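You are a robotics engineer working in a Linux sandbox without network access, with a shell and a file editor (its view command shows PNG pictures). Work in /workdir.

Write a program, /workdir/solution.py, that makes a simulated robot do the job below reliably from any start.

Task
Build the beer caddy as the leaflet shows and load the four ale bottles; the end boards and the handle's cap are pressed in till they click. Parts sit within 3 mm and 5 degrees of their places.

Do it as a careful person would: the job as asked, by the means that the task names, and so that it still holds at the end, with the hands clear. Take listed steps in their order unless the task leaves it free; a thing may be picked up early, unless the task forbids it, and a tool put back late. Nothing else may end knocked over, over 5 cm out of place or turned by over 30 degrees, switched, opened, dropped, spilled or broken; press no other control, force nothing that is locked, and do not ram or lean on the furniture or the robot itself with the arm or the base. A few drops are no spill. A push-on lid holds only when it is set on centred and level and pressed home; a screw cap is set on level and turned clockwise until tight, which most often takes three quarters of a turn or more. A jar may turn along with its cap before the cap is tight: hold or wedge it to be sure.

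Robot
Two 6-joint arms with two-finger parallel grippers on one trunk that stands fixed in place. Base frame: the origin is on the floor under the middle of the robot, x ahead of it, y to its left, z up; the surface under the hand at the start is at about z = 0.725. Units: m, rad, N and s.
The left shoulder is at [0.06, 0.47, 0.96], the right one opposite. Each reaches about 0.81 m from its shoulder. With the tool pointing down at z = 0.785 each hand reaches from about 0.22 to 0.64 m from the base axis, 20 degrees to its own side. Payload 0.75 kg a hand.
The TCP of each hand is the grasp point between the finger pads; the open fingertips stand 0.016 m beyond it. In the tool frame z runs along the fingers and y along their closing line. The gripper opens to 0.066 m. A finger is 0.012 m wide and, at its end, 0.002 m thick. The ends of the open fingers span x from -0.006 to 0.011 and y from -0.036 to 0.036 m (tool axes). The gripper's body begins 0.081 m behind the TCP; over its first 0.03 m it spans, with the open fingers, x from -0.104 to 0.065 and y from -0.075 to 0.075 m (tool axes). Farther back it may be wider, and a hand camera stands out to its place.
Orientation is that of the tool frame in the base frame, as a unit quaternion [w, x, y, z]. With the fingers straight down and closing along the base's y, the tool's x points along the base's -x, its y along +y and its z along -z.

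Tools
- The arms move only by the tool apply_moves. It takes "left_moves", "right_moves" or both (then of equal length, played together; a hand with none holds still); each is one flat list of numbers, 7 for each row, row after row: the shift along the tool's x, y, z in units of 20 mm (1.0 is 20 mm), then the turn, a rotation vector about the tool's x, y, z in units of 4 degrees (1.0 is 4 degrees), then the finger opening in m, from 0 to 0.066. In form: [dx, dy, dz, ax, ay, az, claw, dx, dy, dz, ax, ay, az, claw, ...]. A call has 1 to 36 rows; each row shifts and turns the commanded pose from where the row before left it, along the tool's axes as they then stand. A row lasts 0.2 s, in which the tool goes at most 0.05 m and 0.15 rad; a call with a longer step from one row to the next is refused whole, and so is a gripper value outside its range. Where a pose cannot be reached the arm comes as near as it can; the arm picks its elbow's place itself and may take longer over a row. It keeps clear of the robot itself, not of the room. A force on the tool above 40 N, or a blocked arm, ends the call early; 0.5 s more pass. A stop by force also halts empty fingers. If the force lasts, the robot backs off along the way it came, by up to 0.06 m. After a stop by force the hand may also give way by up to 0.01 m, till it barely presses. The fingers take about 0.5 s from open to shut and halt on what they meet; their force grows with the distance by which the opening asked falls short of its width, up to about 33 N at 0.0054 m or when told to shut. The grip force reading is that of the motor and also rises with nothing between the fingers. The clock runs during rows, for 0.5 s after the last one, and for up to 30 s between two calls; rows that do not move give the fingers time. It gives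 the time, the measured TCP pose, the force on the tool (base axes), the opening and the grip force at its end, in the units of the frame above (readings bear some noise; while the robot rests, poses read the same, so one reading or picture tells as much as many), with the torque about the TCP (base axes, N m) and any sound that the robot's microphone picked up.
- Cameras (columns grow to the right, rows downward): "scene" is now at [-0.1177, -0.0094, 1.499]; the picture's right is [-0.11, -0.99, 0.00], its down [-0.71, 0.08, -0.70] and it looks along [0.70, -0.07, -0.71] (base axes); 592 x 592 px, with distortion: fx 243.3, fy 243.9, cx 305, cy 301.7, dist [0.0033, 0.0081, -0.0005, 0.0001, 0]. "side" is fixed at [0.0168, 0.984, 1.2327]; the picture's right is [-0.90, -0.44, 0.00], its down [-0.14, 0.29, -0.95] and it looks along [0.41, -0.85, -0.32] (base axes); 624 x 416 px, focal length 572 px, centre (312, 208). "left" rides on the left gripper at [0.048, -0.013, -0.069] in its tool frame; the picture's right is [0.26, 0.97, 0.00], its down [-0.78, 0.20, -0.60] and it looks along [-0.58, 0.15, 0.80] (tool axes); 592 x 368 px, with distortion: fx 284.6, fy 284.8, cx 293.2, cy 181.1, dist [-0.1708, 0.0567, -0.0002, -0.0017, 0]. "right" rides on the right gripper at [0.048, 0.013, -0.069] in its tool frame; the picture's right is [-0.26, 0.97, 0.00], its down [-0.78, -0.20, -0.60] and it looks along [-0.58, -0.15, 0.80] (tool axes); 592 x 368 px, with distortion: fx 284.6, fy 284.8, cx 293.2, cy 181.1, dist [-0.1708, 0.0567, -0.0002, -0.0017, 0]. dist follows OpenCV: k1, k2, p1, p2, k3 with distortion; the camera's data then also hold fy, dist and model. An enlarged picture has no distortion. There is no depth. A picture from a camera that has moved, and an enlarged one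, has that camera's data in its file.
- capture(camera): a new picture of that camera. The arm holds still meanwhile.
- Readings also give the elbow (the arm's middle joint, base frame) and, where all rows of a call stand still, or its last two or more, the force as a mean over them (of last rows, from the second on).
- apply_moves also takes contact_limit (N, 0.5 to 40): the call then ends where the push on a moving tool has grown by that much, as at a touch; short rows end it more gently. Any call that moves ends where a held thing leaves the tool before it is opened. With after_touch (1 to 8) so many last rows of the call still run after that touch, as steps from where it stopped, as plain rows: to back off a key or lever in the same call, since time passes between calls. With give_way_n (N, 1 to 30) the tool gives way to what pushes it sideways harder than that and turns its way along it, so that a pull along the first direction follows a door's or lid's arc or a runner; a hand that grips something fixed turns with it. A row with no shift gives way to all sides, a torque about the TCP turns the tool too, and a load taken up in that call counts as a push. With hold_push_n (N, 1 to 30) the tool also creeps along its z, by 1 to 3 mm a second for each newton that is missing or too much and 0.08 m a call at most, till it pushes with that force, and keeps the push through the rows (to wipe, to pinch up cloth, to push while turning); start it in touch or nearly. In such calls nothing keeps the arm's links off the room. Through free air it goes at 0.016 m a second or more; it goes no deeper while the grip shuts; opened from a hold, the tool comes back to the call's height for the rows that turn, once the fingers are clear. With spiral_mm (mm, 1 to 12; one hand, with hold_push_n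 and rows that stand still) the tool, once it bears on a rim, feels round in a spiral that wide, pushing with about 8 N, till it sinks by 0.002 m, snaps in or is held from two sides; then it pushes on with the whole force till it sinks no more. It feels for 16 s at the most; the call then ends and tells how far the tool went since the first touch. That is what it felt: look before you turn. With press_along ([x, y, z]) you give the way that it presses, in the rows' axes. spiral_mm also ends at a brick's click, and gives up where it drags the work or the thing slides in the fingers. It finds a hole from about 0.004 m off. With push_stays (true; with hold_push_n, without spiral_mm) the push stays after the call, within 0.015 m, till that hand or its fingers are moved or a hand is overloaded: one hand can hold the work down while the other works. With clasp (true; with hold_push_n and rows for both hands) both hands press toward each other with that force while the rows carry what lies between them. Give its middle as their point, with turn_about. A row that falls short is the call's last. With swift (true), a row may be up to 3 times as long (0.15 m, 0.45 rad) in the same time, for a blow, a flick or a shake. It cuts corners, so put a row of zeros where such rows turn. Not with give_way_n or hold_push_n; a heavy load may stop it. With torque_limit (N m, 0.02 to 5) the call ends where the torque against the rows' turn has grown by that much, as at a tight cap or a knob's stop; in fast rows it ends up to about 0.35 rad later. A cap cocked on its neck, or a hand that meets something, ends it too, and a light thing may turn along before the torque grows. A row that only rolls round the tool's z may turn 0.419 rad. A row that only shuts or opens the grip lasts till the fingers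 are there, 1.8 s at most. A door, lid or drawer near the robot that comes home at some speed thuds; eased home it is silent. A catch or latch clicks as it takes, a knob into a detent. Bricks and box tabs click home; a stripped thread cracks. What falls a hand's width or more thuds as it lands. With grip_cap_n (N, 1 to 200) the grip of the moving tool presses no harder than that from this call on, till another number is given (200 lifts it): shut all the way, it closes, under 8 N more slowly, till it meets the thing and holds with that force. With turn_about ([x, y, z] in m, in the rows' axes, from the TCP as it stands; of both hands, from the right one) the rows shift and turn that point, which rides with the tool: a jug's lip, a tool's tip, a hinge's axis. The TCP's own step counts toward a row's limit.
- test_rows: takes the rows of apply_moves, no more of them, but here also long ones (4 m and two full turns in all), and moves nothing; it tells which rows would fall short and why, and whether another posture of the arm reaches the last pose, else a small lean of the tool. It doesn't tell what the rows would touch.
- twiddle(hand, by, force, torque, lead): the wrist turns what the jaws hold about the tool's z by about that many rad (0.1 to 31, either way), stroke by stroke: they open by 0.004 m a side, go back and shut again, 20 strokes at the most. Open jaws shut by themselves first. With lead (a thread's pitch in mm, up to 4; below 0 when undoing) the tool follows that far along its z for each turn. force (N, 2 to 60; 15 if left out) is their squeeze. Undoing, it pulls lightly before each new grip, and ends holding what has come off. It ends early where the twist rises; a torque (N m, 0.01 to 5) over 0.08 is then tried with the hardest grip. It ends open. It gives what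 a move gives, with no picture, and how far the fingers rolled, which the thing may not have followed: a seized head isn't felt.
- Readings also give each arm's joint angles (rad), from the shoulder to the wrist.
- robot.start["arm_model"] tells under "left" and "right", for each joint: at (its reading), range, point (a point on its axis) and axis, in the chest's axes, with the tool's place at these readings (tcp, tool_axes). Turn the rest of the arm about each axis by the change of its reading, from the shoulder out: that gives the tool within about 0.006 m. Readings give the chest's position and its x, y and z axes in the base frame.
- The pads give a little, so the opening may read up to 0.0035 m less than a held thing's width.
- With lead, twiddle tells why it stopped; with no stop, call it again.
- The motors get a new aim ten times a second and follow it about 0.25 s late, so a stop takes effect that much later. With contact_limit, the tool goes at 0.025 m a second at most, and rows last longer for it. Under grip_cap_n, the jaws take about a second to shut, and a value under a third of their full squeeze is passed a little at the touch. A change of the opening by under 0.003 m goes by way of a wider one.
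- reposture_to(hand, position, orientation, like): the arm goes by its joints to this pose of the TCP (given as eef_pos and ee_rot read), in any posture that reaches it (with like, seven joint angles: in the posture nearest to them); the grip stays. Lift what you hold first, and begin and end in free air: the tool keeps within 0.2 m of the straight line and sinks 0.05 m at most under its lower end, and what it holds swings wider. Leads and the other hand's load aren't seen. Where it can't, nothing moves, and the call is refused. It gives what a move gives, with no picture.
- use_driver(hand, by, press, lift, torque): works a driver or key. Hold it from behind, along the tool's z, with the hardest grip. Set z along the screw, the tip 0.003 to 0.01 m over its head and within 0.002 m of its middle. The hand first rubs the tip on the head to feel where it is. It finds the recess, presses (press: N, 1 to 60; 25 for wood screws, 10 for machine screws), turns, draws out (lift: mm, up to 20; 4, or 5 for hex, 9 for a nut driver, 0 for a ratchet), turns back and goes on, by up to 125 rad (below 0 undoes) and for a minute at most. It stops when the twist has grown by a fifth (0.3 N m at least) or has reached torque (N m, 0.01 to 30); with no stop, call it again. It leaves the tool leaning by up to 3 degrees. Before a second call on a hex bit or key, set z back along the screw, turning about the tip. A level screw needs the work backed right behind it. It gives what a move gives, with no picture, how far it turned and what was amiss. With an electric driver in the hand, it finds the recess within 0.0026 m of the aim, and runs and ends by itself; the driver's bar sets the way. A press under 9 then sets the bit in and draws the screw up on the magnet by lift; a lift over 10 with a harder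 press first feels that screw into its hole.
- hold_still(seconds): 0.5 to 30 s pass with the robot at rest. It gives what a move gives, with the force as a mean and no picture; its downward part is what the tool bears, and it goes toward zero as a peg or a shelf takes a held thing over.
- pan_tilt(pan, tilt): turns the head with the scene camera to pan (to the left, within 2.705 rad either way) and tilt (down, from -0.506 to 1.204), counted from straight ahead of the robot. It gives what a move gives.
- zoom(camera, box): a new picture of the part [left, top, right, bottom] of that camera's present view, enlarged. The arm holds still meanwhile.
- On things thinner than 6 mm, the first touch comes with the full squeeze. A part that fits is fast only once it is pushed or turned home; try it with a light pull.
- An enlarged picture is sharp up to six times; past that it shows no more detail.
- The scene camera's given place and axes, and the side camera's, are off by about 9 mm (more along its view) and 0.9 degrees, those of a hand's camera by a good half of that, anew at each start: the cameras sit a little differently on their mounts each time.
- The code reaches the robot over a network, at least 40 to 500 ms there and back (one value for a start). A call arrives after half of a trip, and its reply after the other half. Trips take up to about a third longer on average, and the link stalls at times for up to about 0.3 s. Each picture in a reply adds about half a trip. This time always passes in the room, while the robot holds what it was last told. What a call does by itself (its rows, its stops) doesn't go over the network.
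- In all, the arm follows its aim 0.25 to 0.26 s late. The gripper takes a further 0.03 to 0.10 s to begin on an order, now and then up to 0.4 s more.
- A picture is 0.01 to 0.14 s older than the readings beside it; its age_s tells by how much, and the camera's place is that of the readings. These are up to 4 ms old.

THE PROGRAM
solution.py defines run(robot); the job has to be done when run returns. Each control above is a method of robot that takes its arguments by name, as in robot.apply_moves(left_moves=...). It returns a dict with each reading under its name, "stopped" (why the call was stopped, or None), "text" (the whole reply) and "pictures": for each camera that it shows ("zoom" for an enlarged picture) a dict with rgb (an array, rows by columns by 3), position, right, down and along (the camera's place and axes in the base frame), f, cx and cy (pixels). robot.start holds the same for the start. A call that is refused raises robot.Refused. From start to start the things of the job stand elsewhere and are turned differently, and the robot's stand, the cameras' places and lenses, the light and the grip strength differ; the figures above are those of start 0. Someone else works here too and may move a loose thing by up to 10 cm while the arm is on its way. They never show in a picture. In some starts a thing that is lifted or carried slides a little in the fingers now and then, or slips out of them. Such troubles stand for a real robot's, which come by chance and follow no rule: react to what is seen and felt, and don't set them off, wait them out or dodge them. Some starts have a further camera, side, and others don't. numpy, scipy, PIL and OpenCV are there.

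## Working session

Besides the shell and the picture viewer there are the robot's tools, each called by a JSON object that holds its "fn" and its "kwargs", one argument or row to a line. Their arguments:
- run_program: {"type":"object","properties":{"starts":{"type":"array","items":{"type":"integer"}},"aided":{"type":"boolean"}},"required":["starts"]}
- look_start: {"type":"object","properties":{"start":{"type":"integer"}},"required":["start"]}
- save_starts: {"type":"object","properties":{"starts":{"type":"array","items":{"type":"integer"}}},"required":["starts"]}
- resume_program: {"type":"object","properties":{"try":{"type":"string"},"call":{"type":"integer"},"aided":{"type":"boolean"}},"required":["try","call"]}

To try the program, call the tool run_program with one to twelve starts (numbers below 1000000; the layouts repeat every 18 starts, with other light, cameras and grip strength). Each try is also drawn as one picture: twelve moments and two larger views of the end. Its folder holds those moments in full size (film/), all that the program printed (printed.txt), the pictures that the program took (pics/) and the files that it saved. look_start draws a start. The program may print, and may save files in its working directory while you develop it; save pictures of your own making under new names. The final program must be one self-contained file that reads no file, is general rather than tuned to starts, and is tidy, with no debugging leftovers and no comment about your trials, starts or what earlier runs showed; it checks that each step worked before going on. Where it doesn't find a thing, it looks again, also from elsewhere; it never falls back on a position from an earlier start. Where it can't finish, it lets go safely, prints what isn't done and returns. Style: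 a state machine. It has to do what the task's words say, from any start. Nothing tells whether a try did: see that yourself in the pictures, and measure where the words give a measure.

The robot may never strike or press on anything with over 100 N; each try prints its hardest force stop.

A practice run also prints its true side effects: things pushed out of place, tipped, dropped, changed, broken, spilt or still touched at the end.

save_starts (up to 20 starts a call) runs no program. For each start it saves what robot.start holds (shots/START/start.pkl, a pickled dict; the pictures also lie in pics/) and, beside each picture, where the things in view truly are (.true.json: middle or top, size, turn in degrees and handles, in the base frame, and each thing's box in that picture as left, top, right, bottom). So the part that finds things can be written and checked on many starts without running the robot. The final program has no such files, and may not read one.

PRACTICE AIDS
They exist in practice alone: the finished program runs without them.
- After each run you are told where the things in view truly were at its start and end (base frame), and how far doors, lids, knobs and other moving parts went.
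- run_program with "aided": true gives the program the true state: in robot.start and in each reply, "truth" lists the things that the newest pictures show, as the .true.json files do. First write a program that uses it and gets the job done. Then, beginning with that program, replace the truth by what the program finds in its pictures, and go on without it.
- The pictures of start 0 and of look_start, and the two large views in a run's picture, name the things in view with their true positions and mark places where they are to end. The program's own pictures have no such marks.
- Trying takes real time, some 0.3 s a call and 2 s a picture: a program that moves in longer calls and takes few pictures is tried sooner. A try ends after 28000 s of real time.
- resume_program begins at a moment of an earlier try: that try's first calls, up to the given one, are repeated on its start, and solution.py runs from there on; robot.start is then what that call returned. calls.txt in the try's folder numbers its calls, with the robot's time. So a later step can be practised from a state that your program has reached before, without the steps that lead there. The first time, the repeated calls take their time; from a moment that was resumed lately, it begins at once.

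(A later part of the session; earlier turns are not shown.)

```bash
cd /workdir; for s in 165 166 170; do echo == $s; grep -vE 's (zoom|apply_moves)$' runs/054_start$s/calls.txt | head -5 | cut -c1-200; done; sed -n 1,229p src/h_search.py
```

```text
== 165
== 166
== 170
# ---------------------------------------------------------------- finding things

def grid(xs, ys, zs):
    return np.array(list(itertools.product(xs, ys, zs))) * MM


def circle(radius, z):
    return turns(10)[:, :3, 0] * radius * MM + z * MM * Z


# Colours against the bench's, as the logarithms of red over green, green over blue and brightness, with their spreads.
COLOURS = dict(wood=((0, -0.02, -0.08), (0.08, 0.1, 0.4)), brown=((0, -0.21, -0.4), (0.08, 0.08, 0.27)),
               green=((-0.38, -0.23, -0.7), (0.19, 0.12, 0.5)), red=((0.7, -0.26, -0.38), (0.42, 0.18, 0.55)),
               glass=((-0.06, -0.26, -0.65), (0.14, 0.13, 0.42)), grey=((-0.24, -0.36, -0.05), (0.09, 0.11, 0.4)))

# Points of each thing that show a colour, or (False) don't.
PATCHES = dict(
    brink=[("wood", True, grid((6, 14), range(-220, 221, 20), [0])),
           ("wood", False, grid((-6, -14, -30), range(-220, 221, 20), [0]))],
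    base=[("brown", True, grid(range(-84, 85, 56), range(-87, 88, 58), [20])),
          ("brown", False, np.vstack([grid((-112, 112), (-70, 0, 70), [10]), grid((-70, 0, 70), (-116, 116), [10])]))],
    rack=[("grey", True, grid((-118, -67, -18, 28, 77, 118), (-88, -65, 65, 88), [8]))],
    board=[("wood", True, np.vstack([grid((-60, 0, 60), [0], (30, 90)), grid([0], [0], (130, 165, 202))]))],
    slat=[("green", True, np.vstack([grid([0], range(-96, 97, 32), (4, 36)), grid([0], (-96, 96), (15, 25))])),
          ("green", False, np.vstack([grid([0], range(-90, 91, 45), (-12, 52)), grid([0], (-106, 106), (10, 30))]))],
    handle=[("brown", True, circle(9, -6)), ("wood", True, grid([0], [0], range(25, 190, 20)))],
    cap=[("brown", True, circle(6, 10)), ("wood", True, circle(25, 8))],
    bottle=[("red", True, circle(4, 203)), ("glass", True, np.vstack([circle(20, 125), circle(4, 160)]))])

GOOD_COLOURS = dict(brink=0.6, base=0.3, rack=0.25, board=0.3, slat=0.4, handle=0.4, cap=0.45, bottle=0.5)

# The poses in which things stand on the bench, and the axes about which they tip when they fall.
RESTS = dict(brink=turns(1), base=turns(36)[:18], rack=turns(36), cap=turns(1), bottle=turns(1))
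TIPPING = dict(board=X, slat=Y, handle=Z, cap=X, bottle=X)


class Colouring:
    """How well the pixels of a picture match each colour."""

    def __init__(self, picture, bench):
        self.picture, self.back = picture, inv(picture.camera.world())
        tints = np.dstack([-np.diff(picture.log), picture.log.mean(2)])
        shown = tints[self.cells(bench)]
        tints -= np.median(shown[shown[:, 1] >= np.percentile(shown[:, 1], 70)], 0)
        self.matches = {name: np.pad(1 / (1 + (((tints - mean) / spread) ** 2).sum(2)[1:-1, 1:-1] ** 2), 1,
                                     constant_values=0.2) for name, (mean, spread) in COLOURS.items()}

    def cells(self, points):
        pixels = np.rint(np.clip(self.picture.project(apply(self.back, points)), 0, self.picture.size - 1)).astype(int)
        return pixels[..., 1], pixels[..., 0]

    def scores(self, members, poses):
        """How well the colours bear out that the first member, with the others on it, has each pose."""
        shares = []
        for member in members:
            for colour, shown, points in PATCHES[member.name]:
                points = apply_each(poses, apply(member.seen_from(members[0]), points))
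                share = self.matches[colour][self.cells(points)].mean(1)
                shares.append(share if shown else (1 - share) ** 2)
        return np.prod(shares, 0) ** (1 / len(shares))

    def edge_scores(self, shape, poses, within):
        """How well the picture's edges follow the shape's in each of some poses that are turned alike."""
        picture, seen = self.picture, self.back @ poses
        eye = inv(seen[0])[:3, 3]
        points, tangents, features, facing = shape.samples(eye, 3 + len(shape.edges) // 300)
        pixels, ahead = (picture.project(apply_each(seen, (points + step * tangents)[facing])) for step in (0, MM))
        misses = picture.edge_distance(pixels, (ahead - pixels)[..., ::-1] * [-1, 1]) * norm(eye) / picture.f
        inside = (np.abs(pixels - picture.size / 2) < picture.size / 2).all(2)
        weights = (features[facing] == features[facing, None]).sum(1) ** -0.5
        return np.where(inside, np.maximum(1 - misses / within, 0), 0.2) @ weights / (weights.sum() + 1e-9)


class Search:
    """Looks for things of a kind anywhere on the bench: colours suggest places, and the edges have to bear them out."""

    SPOTS = grid(range(190, 690, 6), range(-480, 480, 6), [BENCH_Z / MM])
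    OVERLOOKED, TALLEST, BORDER, ROUGHNESS = 0.3, 0.21, 0, (7, 5)

    def __init__(self, scene, parts, near=None, hints=()):
        self.scene, self.parts, self.hints, self.odds = scene, parts, hints, np.ones(len(self.SPOTS))
        self.near, self.views = near, []
        scene.lost += [part for part in parts if part not in scene.lost]
        if near is not None:
            self.odds = 0.05 + np.exp(-(self.distances(near) / 0.13) ** 4)
        self.odds *= self.SPOTS[:, 0] > scene.room[0, 3]
        self.unseen = self.odds * (self.taken().gaps(np.c_[self.SPOTS + 0.005 * Z, 0 * self.odds]) > 0)

    def distances(self, points):
        return cdist(self.SPOTS[:, :2], np.atleast_2d(points)[:, :2]).min(1)

    def taken(self):
        hulls = [hull for part in self.scene.known() for hull in part.hulls()]
        return Obstacles(placed(SHELF.hulls, self.scene.room) + hulls)

    def missing(self):
        return [part for part in self.parts if part in self.scene.lost]

    def run(self, cameras):
        """Tries these cameras from where they are, then the free hands' cameras from one place after another."""
        for camera in itertools.chain(cameras, self.round_trip()):
            sought = self.missing()
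            self.scan(camera)
            for part in sought:
                if part not in self.scene.lost and not self.scene.confirm(part):
                    self.scene.lost.append(part)
                    self.odds[self.distances(part.middle()) < 0.02] *= 1e-3
            if not self.missing():
                return
        raise Setback(f"a {self.parts[0].name} isn't found")

    def sample_at(self, spot):
        return shift(spot)

    def round_trip(self):
        """Takes a hand's camera to the stretch of bench that is most worth a look, again and again."""
        scene, some, tried = self.scene, self.SPOTS[::23], []
        for _ in range(8):
            focus = some[(np.exp(-(cdist(some, some) / 0.14) ** 2) @ self.unseen[::23]).argmax()]
            arm, probe = scene.free_arm(focus), self.missing()[0]
            probe.T, arm.claw = self.sample_at(focus), OPEN
            self.unseen[self.distances(focus) < 0.15] *= 0.7
            scene.other(arm).retire()
            arm.travel(scene.vantage(arm, [probe], distances=(0.3, 0.48), heights=(45, 88), unlike=tried[-2:]))
            tried.append(arm.q)
            yield arm.camera

    def scan(self, camera):
        scene, size = self.scene, np.ptp(self.parts[0].shape.corners, axis=0)
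        shown, back, blinds = self.unseen > 0.1 * self.unseen.max(), inv(camera.world()), scene.blinds(camera)
        layers = self.SPOTS + 0.01 * Z, self.SPOTS + min(size[2], self.TALLEST) * Z
        for layer in layers:
            seen = apply(back, layer[shown])
            shown[shown] = camera.lens.shows(seen) & ~hidden(blinds, ZERO, seen)
            if shown.sum() < 100:
                return
        picture = scene.snap(camera, np.vstack([layer[shown] for layer in layers]), size.max() / 2 + self.BORDER)
        self.views.append(Colouring(picture, self.SPOTS[shown]))
        self.unseen[shown] *= self.OVERLOOKED
        while self.missing() and self.spot(self.missing()[0]):
            pass

    def guesses(self, colouring, members):
        """The free poses that the colours suggest, each with its score; the best first."""
        rests, balls = RESTS[members[0].name], members[0].shape.balls
        scores = np.array([colouring.scores(members, poses_of(rest[:3, :3], self.SPOTS)) for rest in rests])
        scores *= self.odds ** 0.05
        least, taken = GOOD_COLOURS[members[0].name], self.taken()
        while scores.max() > least:
            rest, spot = np.unravel_index(scores.argmax(), scores.shape)
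            T, score = shift(self.SPOTS[spot]) @ rests[rest], scores.max()
            alike = [angle_between(T, other) < 25 * DEG for other in rests]
            scores[np.ix_(alike, np.abs(self.SPOTS - self.SPOTS[spot]).max(1) < 0.02)] = 0
            if not len(balls) or taken.gaps(moved(balls, T)).min() > -6 * MM:
                least = max(least, 0.65 * score)
                yield T, score

    def likeliest(self, members):
        return [*((T, 1) for T in self.hints), *itertools.islice(self.guesses(self.views[-1], members), 8)]

    def spot(self, part):
        """Tells whether the part is in the last picture, and is still there in an enlarged one."""
        scene, picture, members = self.scene, self.views[-1].picture, self.scene.family(part)
        guesses = self.likeliest(members)
        twins = [other.middle() for other in scene.known() if other.name == part.name]
        start, results = scene.belief.save(), []
        scene.lost.remove(part)
        for T, score in guesses:
            part.reset(None, T, spread_of(0.5, 0.2))
            scene.unsettle(part, *self.ROUGHNESS)
            share = scene.fit(picture, members, 0) or 0
            if share > GOOD_FIT[part.name] + 0.1 and all(norm(part.middle() - twin) > 0.03 for twin in twins):
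                results.append((share + 0.5 * score, scene.belief.save()))
            scene.belief.restore(start)
        if results:
            scene.belief.restore(max(results, key=lambda result: result[0])[1])
            if scene.look(picture.camera, part).all():
                return True
        scene.belief.restore(start)
        scene.lost.append(part)
        return False


class Salvage(Search):
    """Looks for a part that may lie or lean anyhow: scattered guesses climb toward what the last pictures show."""

    OVERLOOKED, TALLEST, BORDER, ROUGHNESS = 0.8, 0.05, 0.12, (3, 3)

    def sample_at(self, spot):
        return pose(self.hints[-1][:3, :3], spot + 0.04 * Z) @ shift(-self.parts[0].shape.middle())

    def scattered(self, part):
        """Poses about the way that the part has come, all toppled in one random way."""
        random, middle = self.scene.belief.random, part.shape.middle()
        before = self.hints[random.choice((0, -1))] @ random.choice(SYMMETRIES[part.name])
        R = (rot(random.normal(size=3) * (4, 4, random.choice((6, 20, 80))) * DEG) @ before[:3, :3]
             @ rot(min(random.uniform(0, 150), 90) * DEG * TIPPING[part.name]))
        places = (random.choice(self.near, 150) + (R - before[:3, :3]) @ middle
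                  + random.normal(size=(150, 3)) * random.choice((0.02, 0.04, 0.09), (150, 1)))
        places[:, 2] = BENCH_Z - ((part.shape.corners - middle) @ R[2]).min() + random.exponential(0.025, 150)
        return poses_of(R, places - R @ middle)

    def varied(self, part, T, by):
        random, middle = self.scene.belief.random, part.shape.middle()
        steps = random.normal(size=(100, 6)) * (random.uniform(size=(100, 6)) < 0.6) * np.linspace(0, by, 100)[:, None]
        return T @ poses_of(Rotation.from_rotvec(steps[:, 3:] * (10 + 15 * TIPPING[part.name])).as_matrix(),
                            middle + steps[:, :3]) @ shift(-middle)

    def best(self, part, poses, within):
        """The best of the poses and its score; one that runs through the bench or a twin doesn't count for much."""
        scores = np.mean([view.edge_scores(part.shape, poses, within) + 0.4 * view.scores([part], poses)
                          for view in self.views[-3:]], 0)
        centres = apply_each(poses, part.shape.balls[:, :3])
        twins = [hull for other in self.scene.named(part.name) if other is not part for hull in other.hulls()]
        solids = Obstacles(twins + placed(BENCH.hulls, self.scene.room))
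        scores -= 0.5 * (solids.gaps(np.dstack([centres, 0 * centres[..., 0]])) < MM).mean(1)
        return poses[scores.argmax()], scores.max()

    def likeliest(self, members):
        part = members[0]
        if len(self.views) < 3:
            return []
        swarm = [(T, 2) for T in self.hints] + [self.best(part, self.scattered(part), 0.014) for _ in range(250)]
        for within in np.geomspace(0.014, 0.003, 10):
            fittest = sorted(swarm, key=lambda guess: -guess[1])[:int(0.67 * len(swarm)) + 1]
            swarm = [self.best(part, self.varied(part, T, within), within) for T, _ in fittest]
        return sorted(swarm, key=lambda guess: -guess[1])[:3]
```

```bash
cd /workdir; cmp solution.py dev/caddy.py && cmp solution.py /tmp/sol_A.py && echo same; wc -l src/*.py; grep -n "push_home" -r src
```

```text
same
   146 src/a_math.py
   306 src/b_shapes.py
   111 src/c_picture.py
    66 src/d_linkage.py
   261 src/e_belief.py
   318 src/f_arm.py
   207 src/g_scene.py
   229 src/h_search.py
   240 src/i_plan.py
   551 src/j_skill.py
   313 src/k_job.py
  2748 total
src/j_skill.py:423:    def push_home(self):
src/j_skill.py:479:        Prop(self.scene).push_home()
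src/j_skill.py:508:            self.prop.push_home()
src/j_skill.py:518:        self.prop.push_home()
```

```bash
cd /workdir; cat src/j_skill.py
```

```text
# ---------------------------------------------------------------- moving one part

HANDLE_SEAT = pose(rot(np.pi / 2 * X), (0, 0.0905, 0.195))
CAP_ON_HANDLE = shift(0.181 * Z)


class Transfer:
    """Takes one part to its berth; this plain kind sets it down on the bench.

    A depth is the part's distance from its seat along OUT. PROBES are the points that lead the way in.
    If the part is IN_PLAIN_VIEW of the holding hand's camera, that one decides how it sits in the fingers.
    """

    OUT, ENTRY, PROBES, IN_PLAIN_VIEW = Z, None, [ZERO], False
    TOLERANCE, PLAY, CLICKS, FORCES = 3 * MM, 1, False, (5, 8, 11, 15, 20)

    def __init__(self, scene, title, part, host, seat):
        self.scene, self.title, self.part, self.host, self.seat = scene, title, part, host, seat
        self.berth = Berth(host, seat @ SYMMETRIES[part.name], list(np.array(self.entry()) * MM))
        self.cost, self.holds, self.cameras = np.inf, [], []
        self.lead, self.out = np.mean(self.PROBES, 0), np.array(self.OUT)
        self.origin, self.clicks, self.begun = part.world(), scene.clicks, False

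    def entry(self):
        return self.ENTRY or [LIFTS[self.part.name] / MM * Z, ZERO]

    def way_back(self):
        back = Transfer(self.scene, None, self.part, None, self.origin)
        back.origin = self.origin
        return back

    @property
    def arm(self):
        return self.scene.holder(self.part)

    def lies_flat(self):
        return not self.arm and self.part.name in GRIPS_WHEN_FLAT and abs(self.part.tilt() - np.pi / 2) < 30 * DEG

    def plan(self, ignore=()):
        agreed = [hold.at for hold in self.holds[1:]]
        grips = self.arm.grips if self.arm else (GRIPS_WHEN_FLAT if self.lies_flat() else GRIPS)[self.part.name]
        plan = Planner(self.scene, self.part, self.berth, self.lift(), ignore, agreed).best(grips)
        if plan:
            self.cost, self.holds, self.seat = plan.cost, plan.holds, plan.seat
        return bool(plan)

    def close_on(self, hold):
        """Goes to the part, makes sure that it is still there and shuts the fingers on it."""
        scene, part, arm = self.scene, self.part, hold.arm
        part.relabel(hold.at)
        expected, ready = part.middle(), hold.grip @ shift(-hold.kind.back * Z)
        arm.grips, arm.claw = hold.kind, hold.kind.opening
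        arm.travel(part.world() @ ready)
        for _ in range(3):
            arm.settle(part.world() @ ready)
            scene.unsettle(part, 1, 0.5)
            if not any(scene.look(camera, part).all() for camera in (arm.camera, *scene.fixed)):
                raise Setback(f"the {part.name} is no longer seen where it was")
            if norm(part.middle() - expected) > 0.015:
                raise Setback(f"the {part.name} has moved")
            if arm.miss(part.world() @ ready) < 3 * MM:
                break
        arm.glide(part.world() @ hold.grip)
        if arm.miss(part.world() @ hold.grip) > 2.5 * MM:
            arm.glide(part.world() @ hold.grip)
        arm.grip(0)
        if not arm.has_hold():
            raise Setback(f"the fingers shut to {arm.width / MM:.0f} mm, not on the {part.name}")

    def seize(self, arm):
        self.part.attach(arm.tool)
        self.part.loosen(spread_of((1.5, 2, 1.5), 2.5), inv(self.part.T))
        arm.held, self.begun = self.part, True

    def grasp(self):
        arm = self.holds[0].arm
        self.scene.other(arm).retire()
        self.close_on(self.holds[0])
        self.origin, start, lift = self.part.world(), arm.pose_at(arm.aim), self.lift()
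        self.seize(arm)
        lag = self.raise_by(lift)
        if lag > 0.55:
            arm.glide(shift(min(lag, 1) * lift) @ start)
            self.part.reset(None, self.origin, spread_of(2, 1))
            arm.let_go()
            arm.glide(start)
            arm.back_off(arm.grips.back)
            raise Setback(f"the fingers slid along the {self.part.name}")
        if lag > 0.2:
            self.raise_by(lag * lift)

    def raise_by(self, lift):
        """Lifts the part and tells by what share of the way it has stayed behind, sliding in the fingers."""
        scene, arm, part, pinched = self.scene, self.arm, self.part, inv(self.part.T)[:3, 3]

        def lag():
            return (arm.tool.world()[:3, 3] - apply(part.world(), pinched)) @ lift / (lift @ lift)

        arm.glide(shift(lift) @ arm.pose_at(arm.aim), pace=0.006)
        self.check_hold()
        witnesses = scene.witnesses([part], part.middle()) if arm.headroom() > 0.04 else []
        if not all([scene.look(camera, part).all() for camera in (*witnesses, arm.camera)]) or lag() > 0.3:
            self.reassess()
        return lag()

    def hoist(self):
        """Takes a heavy part that lies flat by its top and draws that up, so that the part swings upright."""
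        scene, part, grips = self.scene, self.part, GRIPS_WHEN_FLAT[self.part.name]
        top, poses = part.world()[:3, 2] * grips.poses[0, 2, 3], part.world() @ SYMMETRIES[part.name]
        swing = part.tilt() * unit(np.cross(top, Z))
        arc = [rot(share * swing) @ top - top + 0.04 * share ** 6 * Z for share in np.linspace(0, 1, 7)]
        berth = Berth(None, poses[np.argsort(np.abs(poses[:, 2, 0]))[:2]], arc[::-1])
        hold = Planner(scene, part, berth).easiest(scene.arms, grips)
        scene.other(hold.arm).retire()
        self.close_on(hold)
        self.seize(hold.arm)
        start = self.arm.pose_at(self.arm.aim)
        self.play(*(self.arm.stroke(shift(by) @ start, pace=0.008, dwell=0) for by in arc[1:]))
        self.check_hold()
        part.reset(self.arm.tool, turn(swing @ start[:3, :3], 0.008 * Z) @ part.T, spread_of(2, 1))
        self.reassess()

    def reassess(self):
        """Measures anew how the part sits in the fingers; the hand's own camera must not gainsay the others."""
        scene, part, own = self.scene, self.part, self.arm.camera
        scene.unsettle(part, 4, 5)
        seen, before = scene.look(own, part).all(), scene.belief.save()
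        try:
            scene.view(scene.other(self.arm), part)
        except DeadEnd:
            for camera in scene.fixed:
                scene.look(camera, part)
        if not scene.look(own, part).all() and seen:
            scene.belief.restore(before)

    def check_hold(self):
        if not self.arm.has_hold():
            raise Setback(f"the {self.part.name} has left the fingers")

    def hand_over(self):
        scene, giver, hold = self.scene, self.arm, self.holds[1]
        hold.arm.retire()
        giver.travel(giver.bringing(hold.at))
        self.check_hold()
        scene.unsettle(self.part, 2, 2)
        scene.look(giver.camera, self.part)
        if not scene.view(hold.arm, self.part).all():
            raise Setback(f"the {self.part.name} isn't seen in the {giver.side} hand")
        self.close_on(hold)
        self.seize(hold.arm)
        giver.let_go()
        giver.back_off(giver.grips.back)
        giver.retire()
        self.check_hold()
        scene.look(hold.arm.camera, self.part)

    def carry(self):
        scene, arm = self.scene, self.arm
        scene.other(arm).retire()
        arm.travel(arm.bringing(self.berth.gate(self.seat)))
        self.check_hold()
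        self.enlist(arm)
        scene.unsettle(self.part, 2, 2)

    def enlist(self, *arms):
        """Picks the cameras that watch the fitting."""
        parts, focus = [part for part in (self.host, self.part) if part], apply(self.part.world(), self.lead)
        self.cameras = [arm.camera for arm in arms] + self.scene.witnesses(parts, focus)

    def post_lookout(self):
        """Sends the free hand to where its camera sees the part against the caddy."""
        scene, arm, free, tried = self.scene, self.arm, self.scene.other(self.arm), []
        arm.bound_for = [arm.posture(arm.bringing(self.berth.world(self.seat, by))) for by in self.berth.entry]
        parts, focus, free.claw = (self.host, self.part), apply(self.part.world(), self.lead), OPEN
        try:
            for _ in range(2):
                free.travel(scene.vantage(free, parts, focus, distances=(0.2, 0.45), heights=(10, 70), unlike=tried))
                self.enlist(free, arm)
                if self.watch():
                    return
                tried.append(free.q)
        finally:
            arm.bound_for = []
        raise Setback(f"the {self.part.name} isn't seen in the {arm.side} hand")

    def watch(self):
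        """Measures the held part against the caddy; tells whether it was seen from outside the hand."""
        self.check_hold()
        steady = [self.part] if self.IN_PLAIN_VIEW else []
        if steady and not self.scene.look(self.arm.camera, self.part).all():
            raise Setback(f"the {self.part.name} has shifted in the fingers")
        self.scene.unsettle(self.part, 0.8, 0.8)
        self.scene.unsettle(self.host, 0.5, 0.2)
        both, seen, witnessed = (self.host, self.part), np.zeros(2, bool), False
        for camera in self.cameras:
            shown = self.scene.look(camera, *both, steady=both if seen.all() and witnessed else steady)
            seen |= shown
            witnessed |= shown[1] and camera is not self.arm.camera
        if not seen.all() and self.scene.other(self.arm).camera in self.cameras:
            raise Setback(f"the {self.part.name if seen[0] else 'caddy'} isn't seen where it was")
        return witnessed

    def offsets(self):
        """Where the probes are from their seats, in the host's axes."""
        return apply(self.part.seen_from(self.host), self.PROBES) - apply(self.seat, self.PROBES)

    def depth(self):
        return (self.offsets() @ self.out).max()

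    def goal(self, depth, aside=ZERO, lean=ZERO):
        """The tool's pose that holds the part at this depth, set aside and leaning about its lead."""
        leaning = turn(lean, apply(self.seat, self.lead)) @ self.seat
        return self.arm.bringing(self.berth.world(leaning, depth * self.out + aside))

    def hover(self, depth, within, aside=ZERO, lean=ZERO):
        """Lines the part up in free air."""
        for _ in range(4):
            self.arm.settle(self.goal(depth, aside, lean))
            self.watch()
            if np.abs((self.offsets() - depth * self.out - aside) / within).max() < MM:
                break

    def bear(self, depth, force, aside=ZERO, lean=ZERO, drag=ZERO, dwell=2):
        """Rows that take the part to a depth and press it on with force, and sideways with drag."""
        axes, lead = self.berth.axes()[:3, :3], apply(self.part.T, self.lead)
        return self.arm.stroke(self.goal(depth, aside, lean), (ZERO, -force * axes @ self.out), (lead, axes @ drag),
                               pace=0.003 if force else 0.005, dwell=dwell)

    def play(self, *strokes):
        self.scene.play({self.arm: sum(strokes, [])})

    def approach(self, *depths, aside=ZERO, lean=ZERO):
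        """Takes the part through these depths, where nothing is in its way."""
        self.play(*(self.bear(depth, 0, aside, lean) for depth in depths))
        self.arm.allow_for_lag()
        self.watch()

    def hook(self, gate, forces, start, end, lean):
        """Sets the part on the rim at depth gate, draws it from start to end so that it drops in, and rights it."""
        (touch, press), way = forces, unit(end - start)
        self.play(self.bear(gate, touch, start, lean), self.bear(gate - MM, touch, end, lean, 0.35 * touch * way))
        self.play(self.bear(gate - MM, (touch + press) / 2, drag=0.25 * touch * way), self.bear(gate - 3 * MM, press))

    def wiggle(self, depth, force, ways, reach):
        """Rows that rub the part to and fro on what stops it."""
        return sum([self.bear(depth, force, sign * reach * way, drag=0.3 * force * sign * way, dwell=0)
                    for way in ways for sign in (1, -1)], []) + self.bear(depth, force)

    def is_past(self, gate):
        self.watch()
        return self.depth() < gate - 2 * MM

    def rub_in(self, gate, force, ways, attempts):
        """Rubs the part about till it is past a narrow place at depth gate; tells whether it is."""
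        for attempt in range(attempts):
            if self.is_past(gate):
                return True
            spin = rot(0.6 * attempt * self.out * (len(ways) > 2))
            self.play(self.wiggle(min(self.depth(), gate + 2 * MM) - 2 * MM, force, np.array(ways) @ spin,
                                  (1 + 0.5 * attempt) * MM))
        return self.is_past(gate)

    def pass_gate(self, gate, force, ways):
        self.play(self.bear(gate - 5 * MM, 0), self.bear(gate - 3 * MM, force / 2))
        if not self.rub_in(gate, force, ways, 6):
            raise Setback(f"the {self.part.name} doesn't go in")

    def has_clicked(self):
        return self.CLICKS and self.scene.clicks > self.clicks

    def press(self, clicks):
        """Presses harder and harder till there have been more than so many clicks."""
        for force in self.FORCES:
            if self.scene.clicks == clicks:
                self.play(self.bear(0, force, dwell=3))
        self.play(self.bear(0, WEIGHTS[self.part.name]))

    def press_home(self):
        self.press(self.clicks)
        if not self.has_clicked():
            raise Setback(f"the {self.part.name} didn't click")

    def take_where_seated(self):
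        berth = Berth(self.host, self.berth.seats, [ZERO])
        hold = Planner(self.scene, self.part, berth).easiest([self.holds[-1].arm], GRIPS[self.part.name])
        self.seat, hold.at = hold.at, berth.world(hold.at)
        self.scene.other(hold.arm).retire()
        self.close_on(hold)
        self.seize(hold.arm)

    def fit(self):
        for camera in self.cameras:
            self.scene.look(camera, self.part)
        self.arm.settle(self.goal(LIFTS[self.part.name] - 0.016))
        self.play(self.bear(0, WEIGHTS[self.part.name] + 0.5))

    def release(self):
        arm = self.arm
        self.part.attach(self.host)
        self.part.loosen(spread_of(1.5, 1.5))
        arm.let_go()
        if self.host is None:
            self.part.pin(None, self.seat, spread_of((50, 50, 0.2), (0.05, 0.05, 30)))
        arm.back_off(arm.grips.back)
        return arm

    def way_out(self):
        """The shift that takes the part back along its way in; None if it isn't on that way."""
        offset = apply(inv(self.berth.axes()), self.part.middle()) - apply(self.seat, self.part.shape.middle())
        depth, last = offset @ self.out, np.max(np.array(self.berth.entry) @ self.out)
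        if depth < last - 0.005 and norm(offset - depth * self.out) < 0.025:
            return self.berth.axes()[:3, :3] @ self.out * (last - depth)
        return None

    def lift(self):
        """The shift that frees the part; one that leans is drawn out along itself."""
        up = self.part.world()[:3, 2] if 8 * DEG < self.part.tilt() < 50 * DEG else Z
        return LIFTS[self.part.name] * up / up[2] if self.way_out() is None else self.way_out()

    def withdraw(self):
        if self.way_out() is not None:
            with contextlib.suppress(Setback):
                self.arm.glide(shift(self.way_out()) @ self.arm.tool.world())

    def set_down(self):
        """Lowers the part till it bears on something, and lets go."""
        arm, height = self.arm, self.part.corners()[:, 2].min() - BENCH_Z
        rows = arm.stroke(shift(-height * Z) @ arm.tool.world())
        with contextlib.suppress(Setback):
            self.scene.play({arm: rows}, contact_limit=10)
        self.part.attach(None)
        arm.let_go()
        arm.back_off(arm.grips.back)

    def stand_clear(self):
        """After a setback, opens and draws back each hand that has shut on nothing."""
        for arm in self.scene.arms:
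            if arm.held and not arm.has_hold():
                self.part.attach(None)
                self.part.loosen(spread_of(10, 5), shift(self.part.shape.middle()))
                arm.held = None
            if not arm.held and arm.claw <= POKES.opening:
                if not arm.claw:
                    arm.let_go()
                arm.claw = max(arm.claw, 0.02)
                arm.back_off(0.04)

    def is_seated(self):
        """A part that is all the way in is held in line by its seat, so only its depth is judged finely."""
        self.part.relabel(self.berth.world(self.seat))
        tilt = twist_of(inv(self.seat) @ self.part.seen_from(self.host))[3:] * self.part.measurable[3:]
        return (self.depth() < self.TOLERANCE and np.abs(self.offsets()).max() < 12 * MM and norm(tilt) < 8 * DEG
                and self.has_clicked() == self.CLICKS)

    def check(self, arm):
        """Tells from a fresh view whether the part sits in its place."""
        parts, tried = [part for part in (self.host, self.part) if part], []
        for _ in range(3):
            if self.scene.view(arm, *parts, unlike=tried).all() and self.is_seated():
                if self.host:
                    self.part.reset(self.host, self.seat, spread_of(self.PLAY, 0.3))
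                return True
            tried.append(arm.q)
        return False


class BoardFitting(Transfer):
    """The slot is barely wider than the board: one edge goes in first and is slid up to the wall."""

    ENTRY, PROBES = [40 * Z, ZERO], [0.04 * X, -0.04 * X]
    PLAY, CLICKS, RIM = 0.3, True, 13 * MM

    def fit(self):
        self.post_lookout()
        way = Y if self.arm is self.scene.left else -Y
        lean = 6 * DEG * np.cross(Z, way)
        for start, end in ((-2, 0.7), (-2.5, 1.5), (-3, 0), (-2, 2)):
            self.hover(self.RIM + 6 * MM, (1.2, 1.2, 3), start * MM * way, lean)
            self.hook(self.RIM, (2, 4), start * MM * way, end * MM * way, lean)
            if self.rub_in(self.RIM - 0.5 * MM, 3, [X, Y], 2):
                return self.press_home()
            self.arm.glide(self.goal(self.RIM + 10 * MM))
        raise Setback("the board doesn't go into its slot")


class SlatFitting(Transfer):
    """The slat has to enter the boards' notches, and then its own notches have to take the boards."""

    ENTRY, PROBES = [65 * Z, ZERO], [0.082 * Y, -0.082 * Y]
    TOLERANCE, PLAY = 2 * MM, 0.6

    def fit(self):
        self.post_lookout()
        self.hover(0.045, (1.2, 1.5, 3))
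        self.pass_gate(0.0387, 2.5, [Y, X])
        self.pass_gate(0.0183, 2.5, [X, Y])
        self.pass_gate(0.0035, 3.5, [X, Y])


class Prop:
    """The left hand's shut fingertips behind the handle's head."""

    def __init__(self, scene):
        handle, = scene.named("handle")
        self.scene, self.arm, self.handle, self.base = scene, scene.left, handle, handle.parent
        berth = Berth(self.base, HANDLE_SEAT @ SYMMETRIES["handle"], [0.04 * Y, ZERO])
        hold = Planner(scene, handle, berth).easiest([self.arm], POKES)
        self.touch = hold.at @ hold.grip
        self.arm.claw = POKES.opening
        self.arm.travel(self.pose(self.proud() + 0.03))
        self.arm.settle(self.pose(self.proud() + 0.012))

    def proud(self):
        return self.handle.T[1, 3] - HANDLE_SEAT[1, 3]

    def pose(self, proud):
        return self.base.world() @ shift(proud * Y) @ self.touch

    def bear(self, force):
        """Rows that hold the head at the board against this force."""
        return self.arm.stroke(self.pose(-MM), (ZERO, -force * self.base.world()[:3, 1]), pace=0.003)

    def push_home(self):
        self.scene.play({self.arm: self.bear(1)})
        self.handle.loosen(spread_of((1, 1, 10), 0.5))
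        self.handle.relabel(self.base.world() @ HANDLE_SEAT)
        self.handle.pin(self.base, HANDLE_SEAT, spread_of((1, 1, 2), (0.3, 0.3, 90)))
        self.arm.back_off(POKES.back)


class HandleFitting(Transfer):
    """The rod is threaded through both holes; the last stretch is pushed with the fingertips."""

    OUT, ENTRY, PROBES, IN_PLAIN_VIEW = Y, [218 * Y, 100 * Y, 8.5 * Y], [0.18 * Z], True
    NEAR_HOLE, FAR_HOLE = 178.1 * MM, 14.1 * MM

    def goal(self, depth, aside=ZERO, lean=ZERO):
        """The rod is set aside by swinging it, since at the far hole it already lies in the near one."""
        return super().goal(depth, aside, lean + np.cross(aside, Y) / 0.158)

    def fit(self):
        self.post_lookout()
        self.thread(self.NEAR_HOLE, 7 * DEG)
        for depth in (0.13, 0.08):
            self.play(self.bear(depth, 0))
            if not self.is_past(depth + 0.015):
                raise Setback("the handle binds in the first hole")
        self.thread(self.FAR_HOLE, 0)

    def thread(self, gate, tilt):
        """Puts the thin tip into a hole and then hooks in the rod's shoulder, which meets the board at depth gate."""
        trim = ZERO
        for way in (-Z, -Z, X, -Z, -X, Z) * 2:
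            lean, start = tilt * np.cross(Y, way), (-1.2 if tilt else -2) * MM * way
            if tilt and self.depth() > gate + 11 * MM:
                self.play(self.bear(gate + 26 * MM, 0, lean=lean))
                self.hover(gate + 24 * MM, (2, 4, 2), lean=lean)
            elif self.depth() > gate + 11 * MM:
                self.play(self.bear(gate + 20 * MM, 0, trim))
                self.watch()
            else:
                self.play(self.bear(gate + 9 * MM, 0, trim, lean))
            self.play(self.bear(gate + 4 * MM, 0, trim, lean))
            inside = self.is_past(gate + 13 * MM)
            trim = np.clip(trim - 0.5 * self.offsets()[0] * (X + Z), -4 * MM, 4 * MM)
            if inside:
                self.hook(gate, (0.6, 1), trim + start, trim - start, lean)
                if self.is_past(gate):
                    return
                if self.depth() < gate - 0.8 * MM:
                    self.play(self.bear(gate - 5 * MM, 1))
                    if self.is_past(gate):
                        return
        raise Setback("the handle doesn't go through the hole")

    def release(self):
        arm = super().release()
        self.scene.look(arm.camera, self.host, self.part)
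        Prop(self.scene).push_home()
        return arm


class CapFitting(Transfer):
    """The right hand presses the cap on while the left one backs the handle's head."""

    OUT, ENTRY, IN_PLAIN_VIEW = -Y, [-40 * Y, ZERO], True
    TOLERANCE, CLICKS, FORCES, TIP = 6 * MM, True, (5, 8, 10.5, 13), 13 * MM
    prop, push = None, 0

    def bear(self, depth, force, *more, **options):
        self.push = force
        return super().bear(depth, force, *more, **options)

    def play(self, *strokes):
        self.scene.play({self.arm: sum(strokes, []), self.prop.arm: self.prop.bear(self.push)})

    def fit(self):
        for way in (-Z, X, Z, -X):
            lean = -10 * DEG * np.cross(self.out, way)
            self.post_lookout()
            self.hover(self.TIP + 9 * MM, (1.2, 3, 1.2), -2 * MM * way, lean)
            self.prop = Prop(self.scene)
            self.enlist(self.arm)
            self.hook(self.TIP, (1, 2), -2 * MM * way, MM * way, lean)
            if self.rub_in(self.TIP - MM, 2, round_about(Y), 1):
                return self.press_home()
            self.play(self.bear(self.TIP + 10 * MM, 0))
            self.prop.push_home()
        raise Setback("the cap doesn't go onto the handle")

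    def take_where_seated(self):
        super().take_where_seated()
        self.prop = Prop(self.scene)

    def release(self):
        arm = super().release()
        self.part.reset(self.prop.handle, CAP_ON_HANDLE, spread_of(0.5, 1))
        self.prop.push_home()
        return arm


def round_about(axis):
    return np.array([rot(k * np.pi / 3 * axis) @ X for k in range(3)])


class BottleFitting(Transfer):
    """The bottle comes in over the slat and goes down between it and the handle.

    It swings freely between the fingers, so its foot is hooked into the pocket along their closing line.
    """

    TOLERANCE, RIM = 5 * MM, 14 * MM

    def entry(self):
        return [(40 * np.sign(self.seat[0, 3]), 0, 114), 107 * Z, 50 * Z, ZERO]

    def fit(self):
        outward = np.sign(self.seat[0, 3]) * X
        self.post_lookout()
        self.hover(0.112, (4, 4, 6), 14 * MM * outward)
        self.approach(0.104)
        self.pass_gate(0.093, 1, [X])
        way = unit(self.arm.tool.seen_from(self.host)[:3, 1] * (X + Y))
        way = -way if way @ outward > 0 else way
        lean = 3 * DEG * np.cross(Z, way)
        for start, end in ((-3, 2), (-5, 3), (-3, 4)):
            self.approach(self.RIM + 20 * MM, self.RIM + 7 * MM, aside=start * MM * way, lean=lean)
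            self.hook(self.RIM, (1.5, 2.5), start * MM * way, end * MM * way, lean)
            if self.rub_in(self.RIM - 2 * MM, 1.5, round_about(Z), 3):
                return self.play(self.bear(0, WEIGHTS["bottle"]))
        raise Setback("the bottle doesn't go into its pocket")
```

```bash
cd /workdir; cat src/k_job.py
```

```text
# ---------------------------------------------------------------- the job

LEAFLET = [
    ("the right end board", "board", BoardFitting, shift((0, -0.082, 0.009))),
    ("the left end board", "board", BoardFitting, shift((0, 0.082, 0.009))),
    ("the back slat", "slat", SlatFitting, shift((0.0787, 0, 0.063))),
    ("the front slat", "slat", SlatFitting, shift((-0.0787, 0, 0.063))),
    ("the handle", "handle", HandleFitting, HANDLE_SEAT),
    ("the handle's cap", "cap", CapFitting, HANDLE_SEAT @ CAP_ON_HANDLE),
    ("the back left bottle", "bottle", BottleFitting, shift((0.041, 0.035, 0.008))),
    ("the back right bottle", "bottle", BottleFitting, shift((0.041, -0.035, 0.008))),
    ("the front left bottle", "bottle", BottleFitting, shift((-0.041, 0.035, 0.008))),
    ("the front right bottle", "bottle", BottleFitting, shift((-0.041, -0.035, 0.008))),
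]

RACK_PLACES = [("slat", shift((-0.04, 0, 0.008))), ("slat", shift((0.005, 0, 0.008))),
               ("board", pose(rot(np.pi / 2 * Z), (0.052, 0, 0.008))),
               ("board", pose(rot(np.pi / 2 * Z), (0.102, 0, 0.008))),
               ("handle", pose(rot(np.pi / 2 * X), (-0.095, 0.085, 0.026)))]

State = enum.Enum("State", "FIND_BASE CALIBRATE FIND_PARTS CHOOSE LOCATE PLAN HOIST GRASP HAND_OVER CARRY FIT RELEASE "
                           "CHECK MEND INSPECT RECOVER GIVE_UP DONE")


class Job:
    """The state machine. Each state is a method of the same name that returns the next state."""

    MOST_SETBACKS = 8

    def __init__(self, robot):
        self.scene, self.state = Scene(robot), State.FIND_BASE
        self.base, self.rack, self.brink, *_ = self.scene.lost = [
            self.scene.add(name) for name in ("base", "rack", "brink", *["bottle"] * 4, "cap")]
        for name, place in RACK_PLACES:
            self.scene.add(name, self.rack, place)
        self.station = self.transfer = self.checker = None
        self.finished, self.out_of_sight, self.mended, self.setbacks = {}, [], {}, 0

    def step(self):
        try:
            self.state = getattr(self, self.state.name.lower())()
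        except (Setback, self.scene.robot.Refused) as trouble:
            print(f"{self.state.name}: {trouble}")
            self.setbacks += 1
            if isinstance(trouble, DeadEnd):
                self.scene.squeeze = min(self.scene.squeeze + 4 * MM, 10 * MM)
            self.state = State.RECOVER if self.setbacks < self.MOST_SETBACKS else State.GIVE_UP

    def loose(self, *names):
        """The parts of these kinds that are still to be built in, the nearest first."""
        built_in = [transfer.part for transfer in self.finished.values()]
        return sorted((part for part in self.scene.parts if part.name in names and part not in built_in),
                      key=lambda part: part.middle()[0] - 0.3 * part.middle()[1])

    def find(self, part):
        """Makes sure of where a part is, and searches for it if it isn't where it was."""
        scene = self.scene
        if part not in scene.lost:
            if scene.confirm(part):
                return
            if part.parent:
                self.find(part.parent)
                if scene.confirm(part):
                    return
        transfer, hints = self.transfer, [part.world()]
        handled = transfer and transfer.part is part and transfer.begun
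        if handled:
            hints += [transfer.berth.world(transfer.seat), transfer.origin]
        way = np.linspace(*(apply(T, part.shape.middle()) for T in (hints[0], hints[-1])), 5)
        if part.name in TIPPING and (handled or part.name not in RESTS):
            Salvage(scene, [part], way, hints).run([])
        else:
            Search(scene, [part], way, hints).run([scene.free_arm(part.middle()).camera, *scene.fixed])

    def search(self, name):
        """Finds the parts of a kind that haven't been seen yet."""
        missing = [part for part in self.scene.named(name) if part in self.scene.lost]
        if missing:
            Search(self.scene, missing).run(self.scene.fixed)

    def roll_call(self):
        """Looks again for each loose part that has gone from the fixed cameras' sight."""
        scene, unseen = self.scene, self.loose("bottle", "cap")
        before = scene.belief.save()
        for camera in scene.fixed:
            if unseen:
                unseen = list(itertools.compress(unseen, ~scene.look(camera, *unseen)))
        scene.belief.restore(before)
        for part in unseen:
            if part not in self.out_of_sight:
                self.find(part)
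        self.out_of_sight = unseen

    def find_base(self):
        scene = self.scene
        for arm in scene.arms:
            picture = scene.snap(arm.camera, apply(arm.tool.world(), arm.fingers.shape.edges[:, :3]), 0.012)
            scene.belief.fit(picture, [arm.fingers], list, 0.5)
        Search(scene, [self.base]).run([] if self.setbacks else scene.fixed)
        return State.CALIBRATE

    def calibrate(self):
        """Each arm learns its errors from views of the base."""
        scene = self.scene
        for arm in scene.arms:
            scene.other(arm).retire()
            tried, good = [], 0
            while arm.slop and good < 4:
                good += scene.view(arm, self.base, distances=(0.28, 0.46), heights=(50, 88), unlike=tried[-3:]).all()
                tried.append(arm.q)
                if len(tried) > good + 3:
                    raise Setback("the base isn't seen where it was")
            arm.slop = 0
        return State.FIND_PARTS

    def find_parts(self):
        """Finds the rest of the kit and the bench's front edge, and picks the station where both hands can build."""
        scene = self.scene
        for camera in scene.fixed:
            scene.look(camera, self.base)
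        self.search("rack")
        if self.brink in scene.lost:
            Search(scene, [self.brink], self.base.middle() - 0.18 * X).run([scene.right.camera])
        front, rack_y = scene.room[:2, 3] = self.brink.world()[0, 3], self.rack.middle()[1]
        self.search("bottle")
        self.search("cap")
        self.station = shift((max(front + 0.098, 0.34), np.clip(0, rack_y - 0.25, rack_y - 0.218), BENCH_Z))
        return State.CHOOSE

    def choose(self):
        """Takes up the next thing to do: making room, moving the base within reach, or a step of the leaflet."""
        scene = self.scene
        if self.setbacks >= self.MOST_SETBACKS:
            return State.GIVE_UP
        if "the base" not in self.finished:
            for part in self.loose("bottle") + self.loose("cap"):
                if self.station_gap(part.name, part.middle()) < -0.005:
                    if not self.put_aside(part):
                        raise DeadEnd(f"there is no place to put the {part.name} aside")
                    return State.LOCATE
            self.transfer = Transfer(scene, "the base", self.base, None, self.station)
            return State.LOCATE
        self.base.relabel(self.station)
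        for transfer in self.doubtful_joints():
            if self.mended.get(transfer) != scene.pops and scene.pops < self.MOST_SETBACKS:
                self.transfer, self.mended[transfer] = transfer, scene.pops
                return State.MEND
        for title, name, kind, seat in LEAFLET:
            if title not in self.finished:
                options = [kind(scene, title, part, self.base, seat) for part in self.loose(name)]
                direct = (option for option in options if option.plan() and len(option.holds) == 1)
                self.transfer = next(direct, options[0])
                return State.LOCATE
        return State.INSPECT

    def doubtful_joints(self):
        """All that was clicked in, if one joint has popped open and hasn't clicked since."""
        joints = [transfer for transfer in self.finished.values() if transfer.CLICKS]
        return joints if self.scene.clicks - self.scene.pops < len(joints) else []

    def station_gap(self, name, spots):
        """How far a part that stands at these spots keeps out of the room needed for building."""
        half = (0.15, 0.165) if name == "bottle" else (0.135, 0.15)
        return (np.abs(spots - self.station[:3, 3])[..., :2] - half).max(-1)

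    def free_spots(self, part):
        """Spots on the bench, to the right of the station, where the part could wait; the best first."""
        room, radius = self.scene.room, part.shape.corners[:, 0].max()
        spots = apply(room, grid(np.arange(15 + radius / MM, 295, 10), range(-560, -100, 10), [0]))
        gaps = np.min([np.abs(apply(inv(self.base.world()), spots)[:, :2]).max(1) - 0.1 - radius,
                       spots[:, 1] - room[1, 3] + 0.59 - radius,
                       self.station_gap(part.name, spots) + 0.015,
                       *(np.linalg.norm((spots - other.middle())[:, :2], axis=1) - 0.03 - radius
                         for other in self.loose("bottle", "cap") if other is not part)], 0)
        ways = np.linalg.norm((spots - part.middle())[:, :2], axis=1)
        costs = ways - 6 * np.minimum(gaps, 0.05) + spots[:, 0] * (1 if part.name == "cap" else -1)
        costs[(gaps < 0.015) | (ways < 0.04) | (spots[:, 1] > self.station[1, 3] - 0.09)] = np.inf
        while np.isfinite(costs.min()):
            spot = spots[costs.argmin()]
            costs[np.linalg.norm(spots - spot, axis=1) < 0.035] = np.inf
            yield shift(spot)

    def put_aside(self, part, helps=lambda: True):
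        """Takes up moving the part to a free spot where that helps; tells whether there is one."""
        was, options = part.T, []
        for rank, spot in for_at_most(40, zip(range(14), self.free_spots(part))):
            part.T = spot
            useful = helps()
            part.T = was
            transfer = Transfer(self.scene, None, part, None, spot)
            if useful and transfer.plan():
                options.append((transfer.cost + 0.7 * rank, transfer))
                if transfer.cost < 4 or len(options) == 4:
                    break
        if options:
            self.transfer = min(options, key=lambda option: option[0])[1]
        return bool(options)

    def locate(self):
        self.roll_call()
        self.find(self.transfer.part)
        return State.PLAN

    def plan(self):
        transfer = self.transfer
        if transfer.lies_flat() and WEIGHTS[transfer.part.name] > 1:
            return State.HOIST
        if transfer.plan():
            if not transfer.arm:
                return State.GRASP
            return State.CARRY if len(transfer.holds) == 1 else State.HAND_OVER
        if transfer.arm and transfer.title and self.setbacks >= 3:
            self.transfer = transfer.way_back()
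            return State.PLAN
        bottles = [part for part in self.loose("bottle") if part is not transfer.part]
        if bottles and not transfer.arm and transfer.plan(ignore=bottles):
            orders = (order for count in range(len(bottles)) for order in itertools.permutations(bottles, count + 1))
            for first, *others in for_at_most(50, orders):
                if transfer.plan([first, *others]) and self.put_aside(first, lambda: transfer.plan(others)):
                    return State.LOCATE
        raise DeadEnd(f"there is no way to move the {transfer.part.name}")

    def hoist(self):
        self.transfer.hoist()
        return State.PLAN

    def grasp(self):
        self.transfer.grasp()
        return State.PLAN

    def hand_over(self):
        self.transfer.hand_over()
        return State.PLAN

    def carry(self):
        self.transfer.carry()
        return State.FIT

    def fit(self):
        self.transfer.fit()
        return State.RELEASE

    def release(self):
        self.checker = self.transfer.release()
        return State.CHECK

    def check(self):
        transfer = self.transfer
        if not transfer.check(self.checker):
            raise Setback(f"the {transfer.part.name} doesn't sit in its place")
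        if transfer.title:
            self.finished[transfer.title] = transfer
            self.setbacks = self.scene.squeeze = 0
        return State.CHOOSE

    def mend(self):
        """Presses a part home once more."""
        self.transfer.take_where_seated()
        self.transfer.press(self.scene.clicks)
        return State.RELEASE

    def inspect(self):
        """Takes a last look at the whole caddy and brings the hands clear."""
        self.transfer = None
        self.find(self.base)
        for arm in self.scene.arms:
            arm.retire()
        print("Not done: a joint popped open." if self.doubtful_joints() else "The caddy is built and loaded.")
        return State.DONE

    def recover(self):
        """Frees the hands, finds out where things are now and takes the step up again."""
        scene, transfer = self.scene, self.transfer
        if self.station is None:
            return State.FIND_BASE
        if transfer is None:
            return State.CHOOSE
        transfer.stand_clear()
        if transfer.arm:
            if transfer.has_clicked():
                return State.RELEASE
            transfer.withdraw()
            transfer.reassess()
        else:
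            self.find(transfer.part)
        if transfer.host:
            self.find(transfer.host)
        if not transfer.arm and transfer.is_seated():
            transfer.part.attach(transfer.host)
            self.checker = scene.free_arm(transfer.part.middle())
            return State.CHECK
        in_the_way = self.station_gap(transfer.part.name, transfer.part.middle()) < 0
        return State.PLAN if transfer.arm or transfer.host and (in_the_way or self.setbacks < 2) else State.CHOOSE

    def give_up(self):
        """Puts a part that is still held back where it came from, or else down, and tells what is left to do."""
        transfer = self.transfer
        if transfer and transfer.arm and self.setbacks < self.MOST_SETBACKS + 3:
            if transfer.has_clicked():
                return State.RELEASE
            transfer.withdraw()
            self.transfer = transfer.way_back()
            return State.PLAN
        if transfer and transfer.arm and self.setbacks == self.MOST_SETBACKS + 3:
            transfer.set_down()
        print("Not done:", ", ".join(title for title, *_ in LEAFLET if title not in self.finished))
        return State.DONE


def run(robot):
    job = Job(robot)
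    while job.state is not State.DONE:
        job.step()
```

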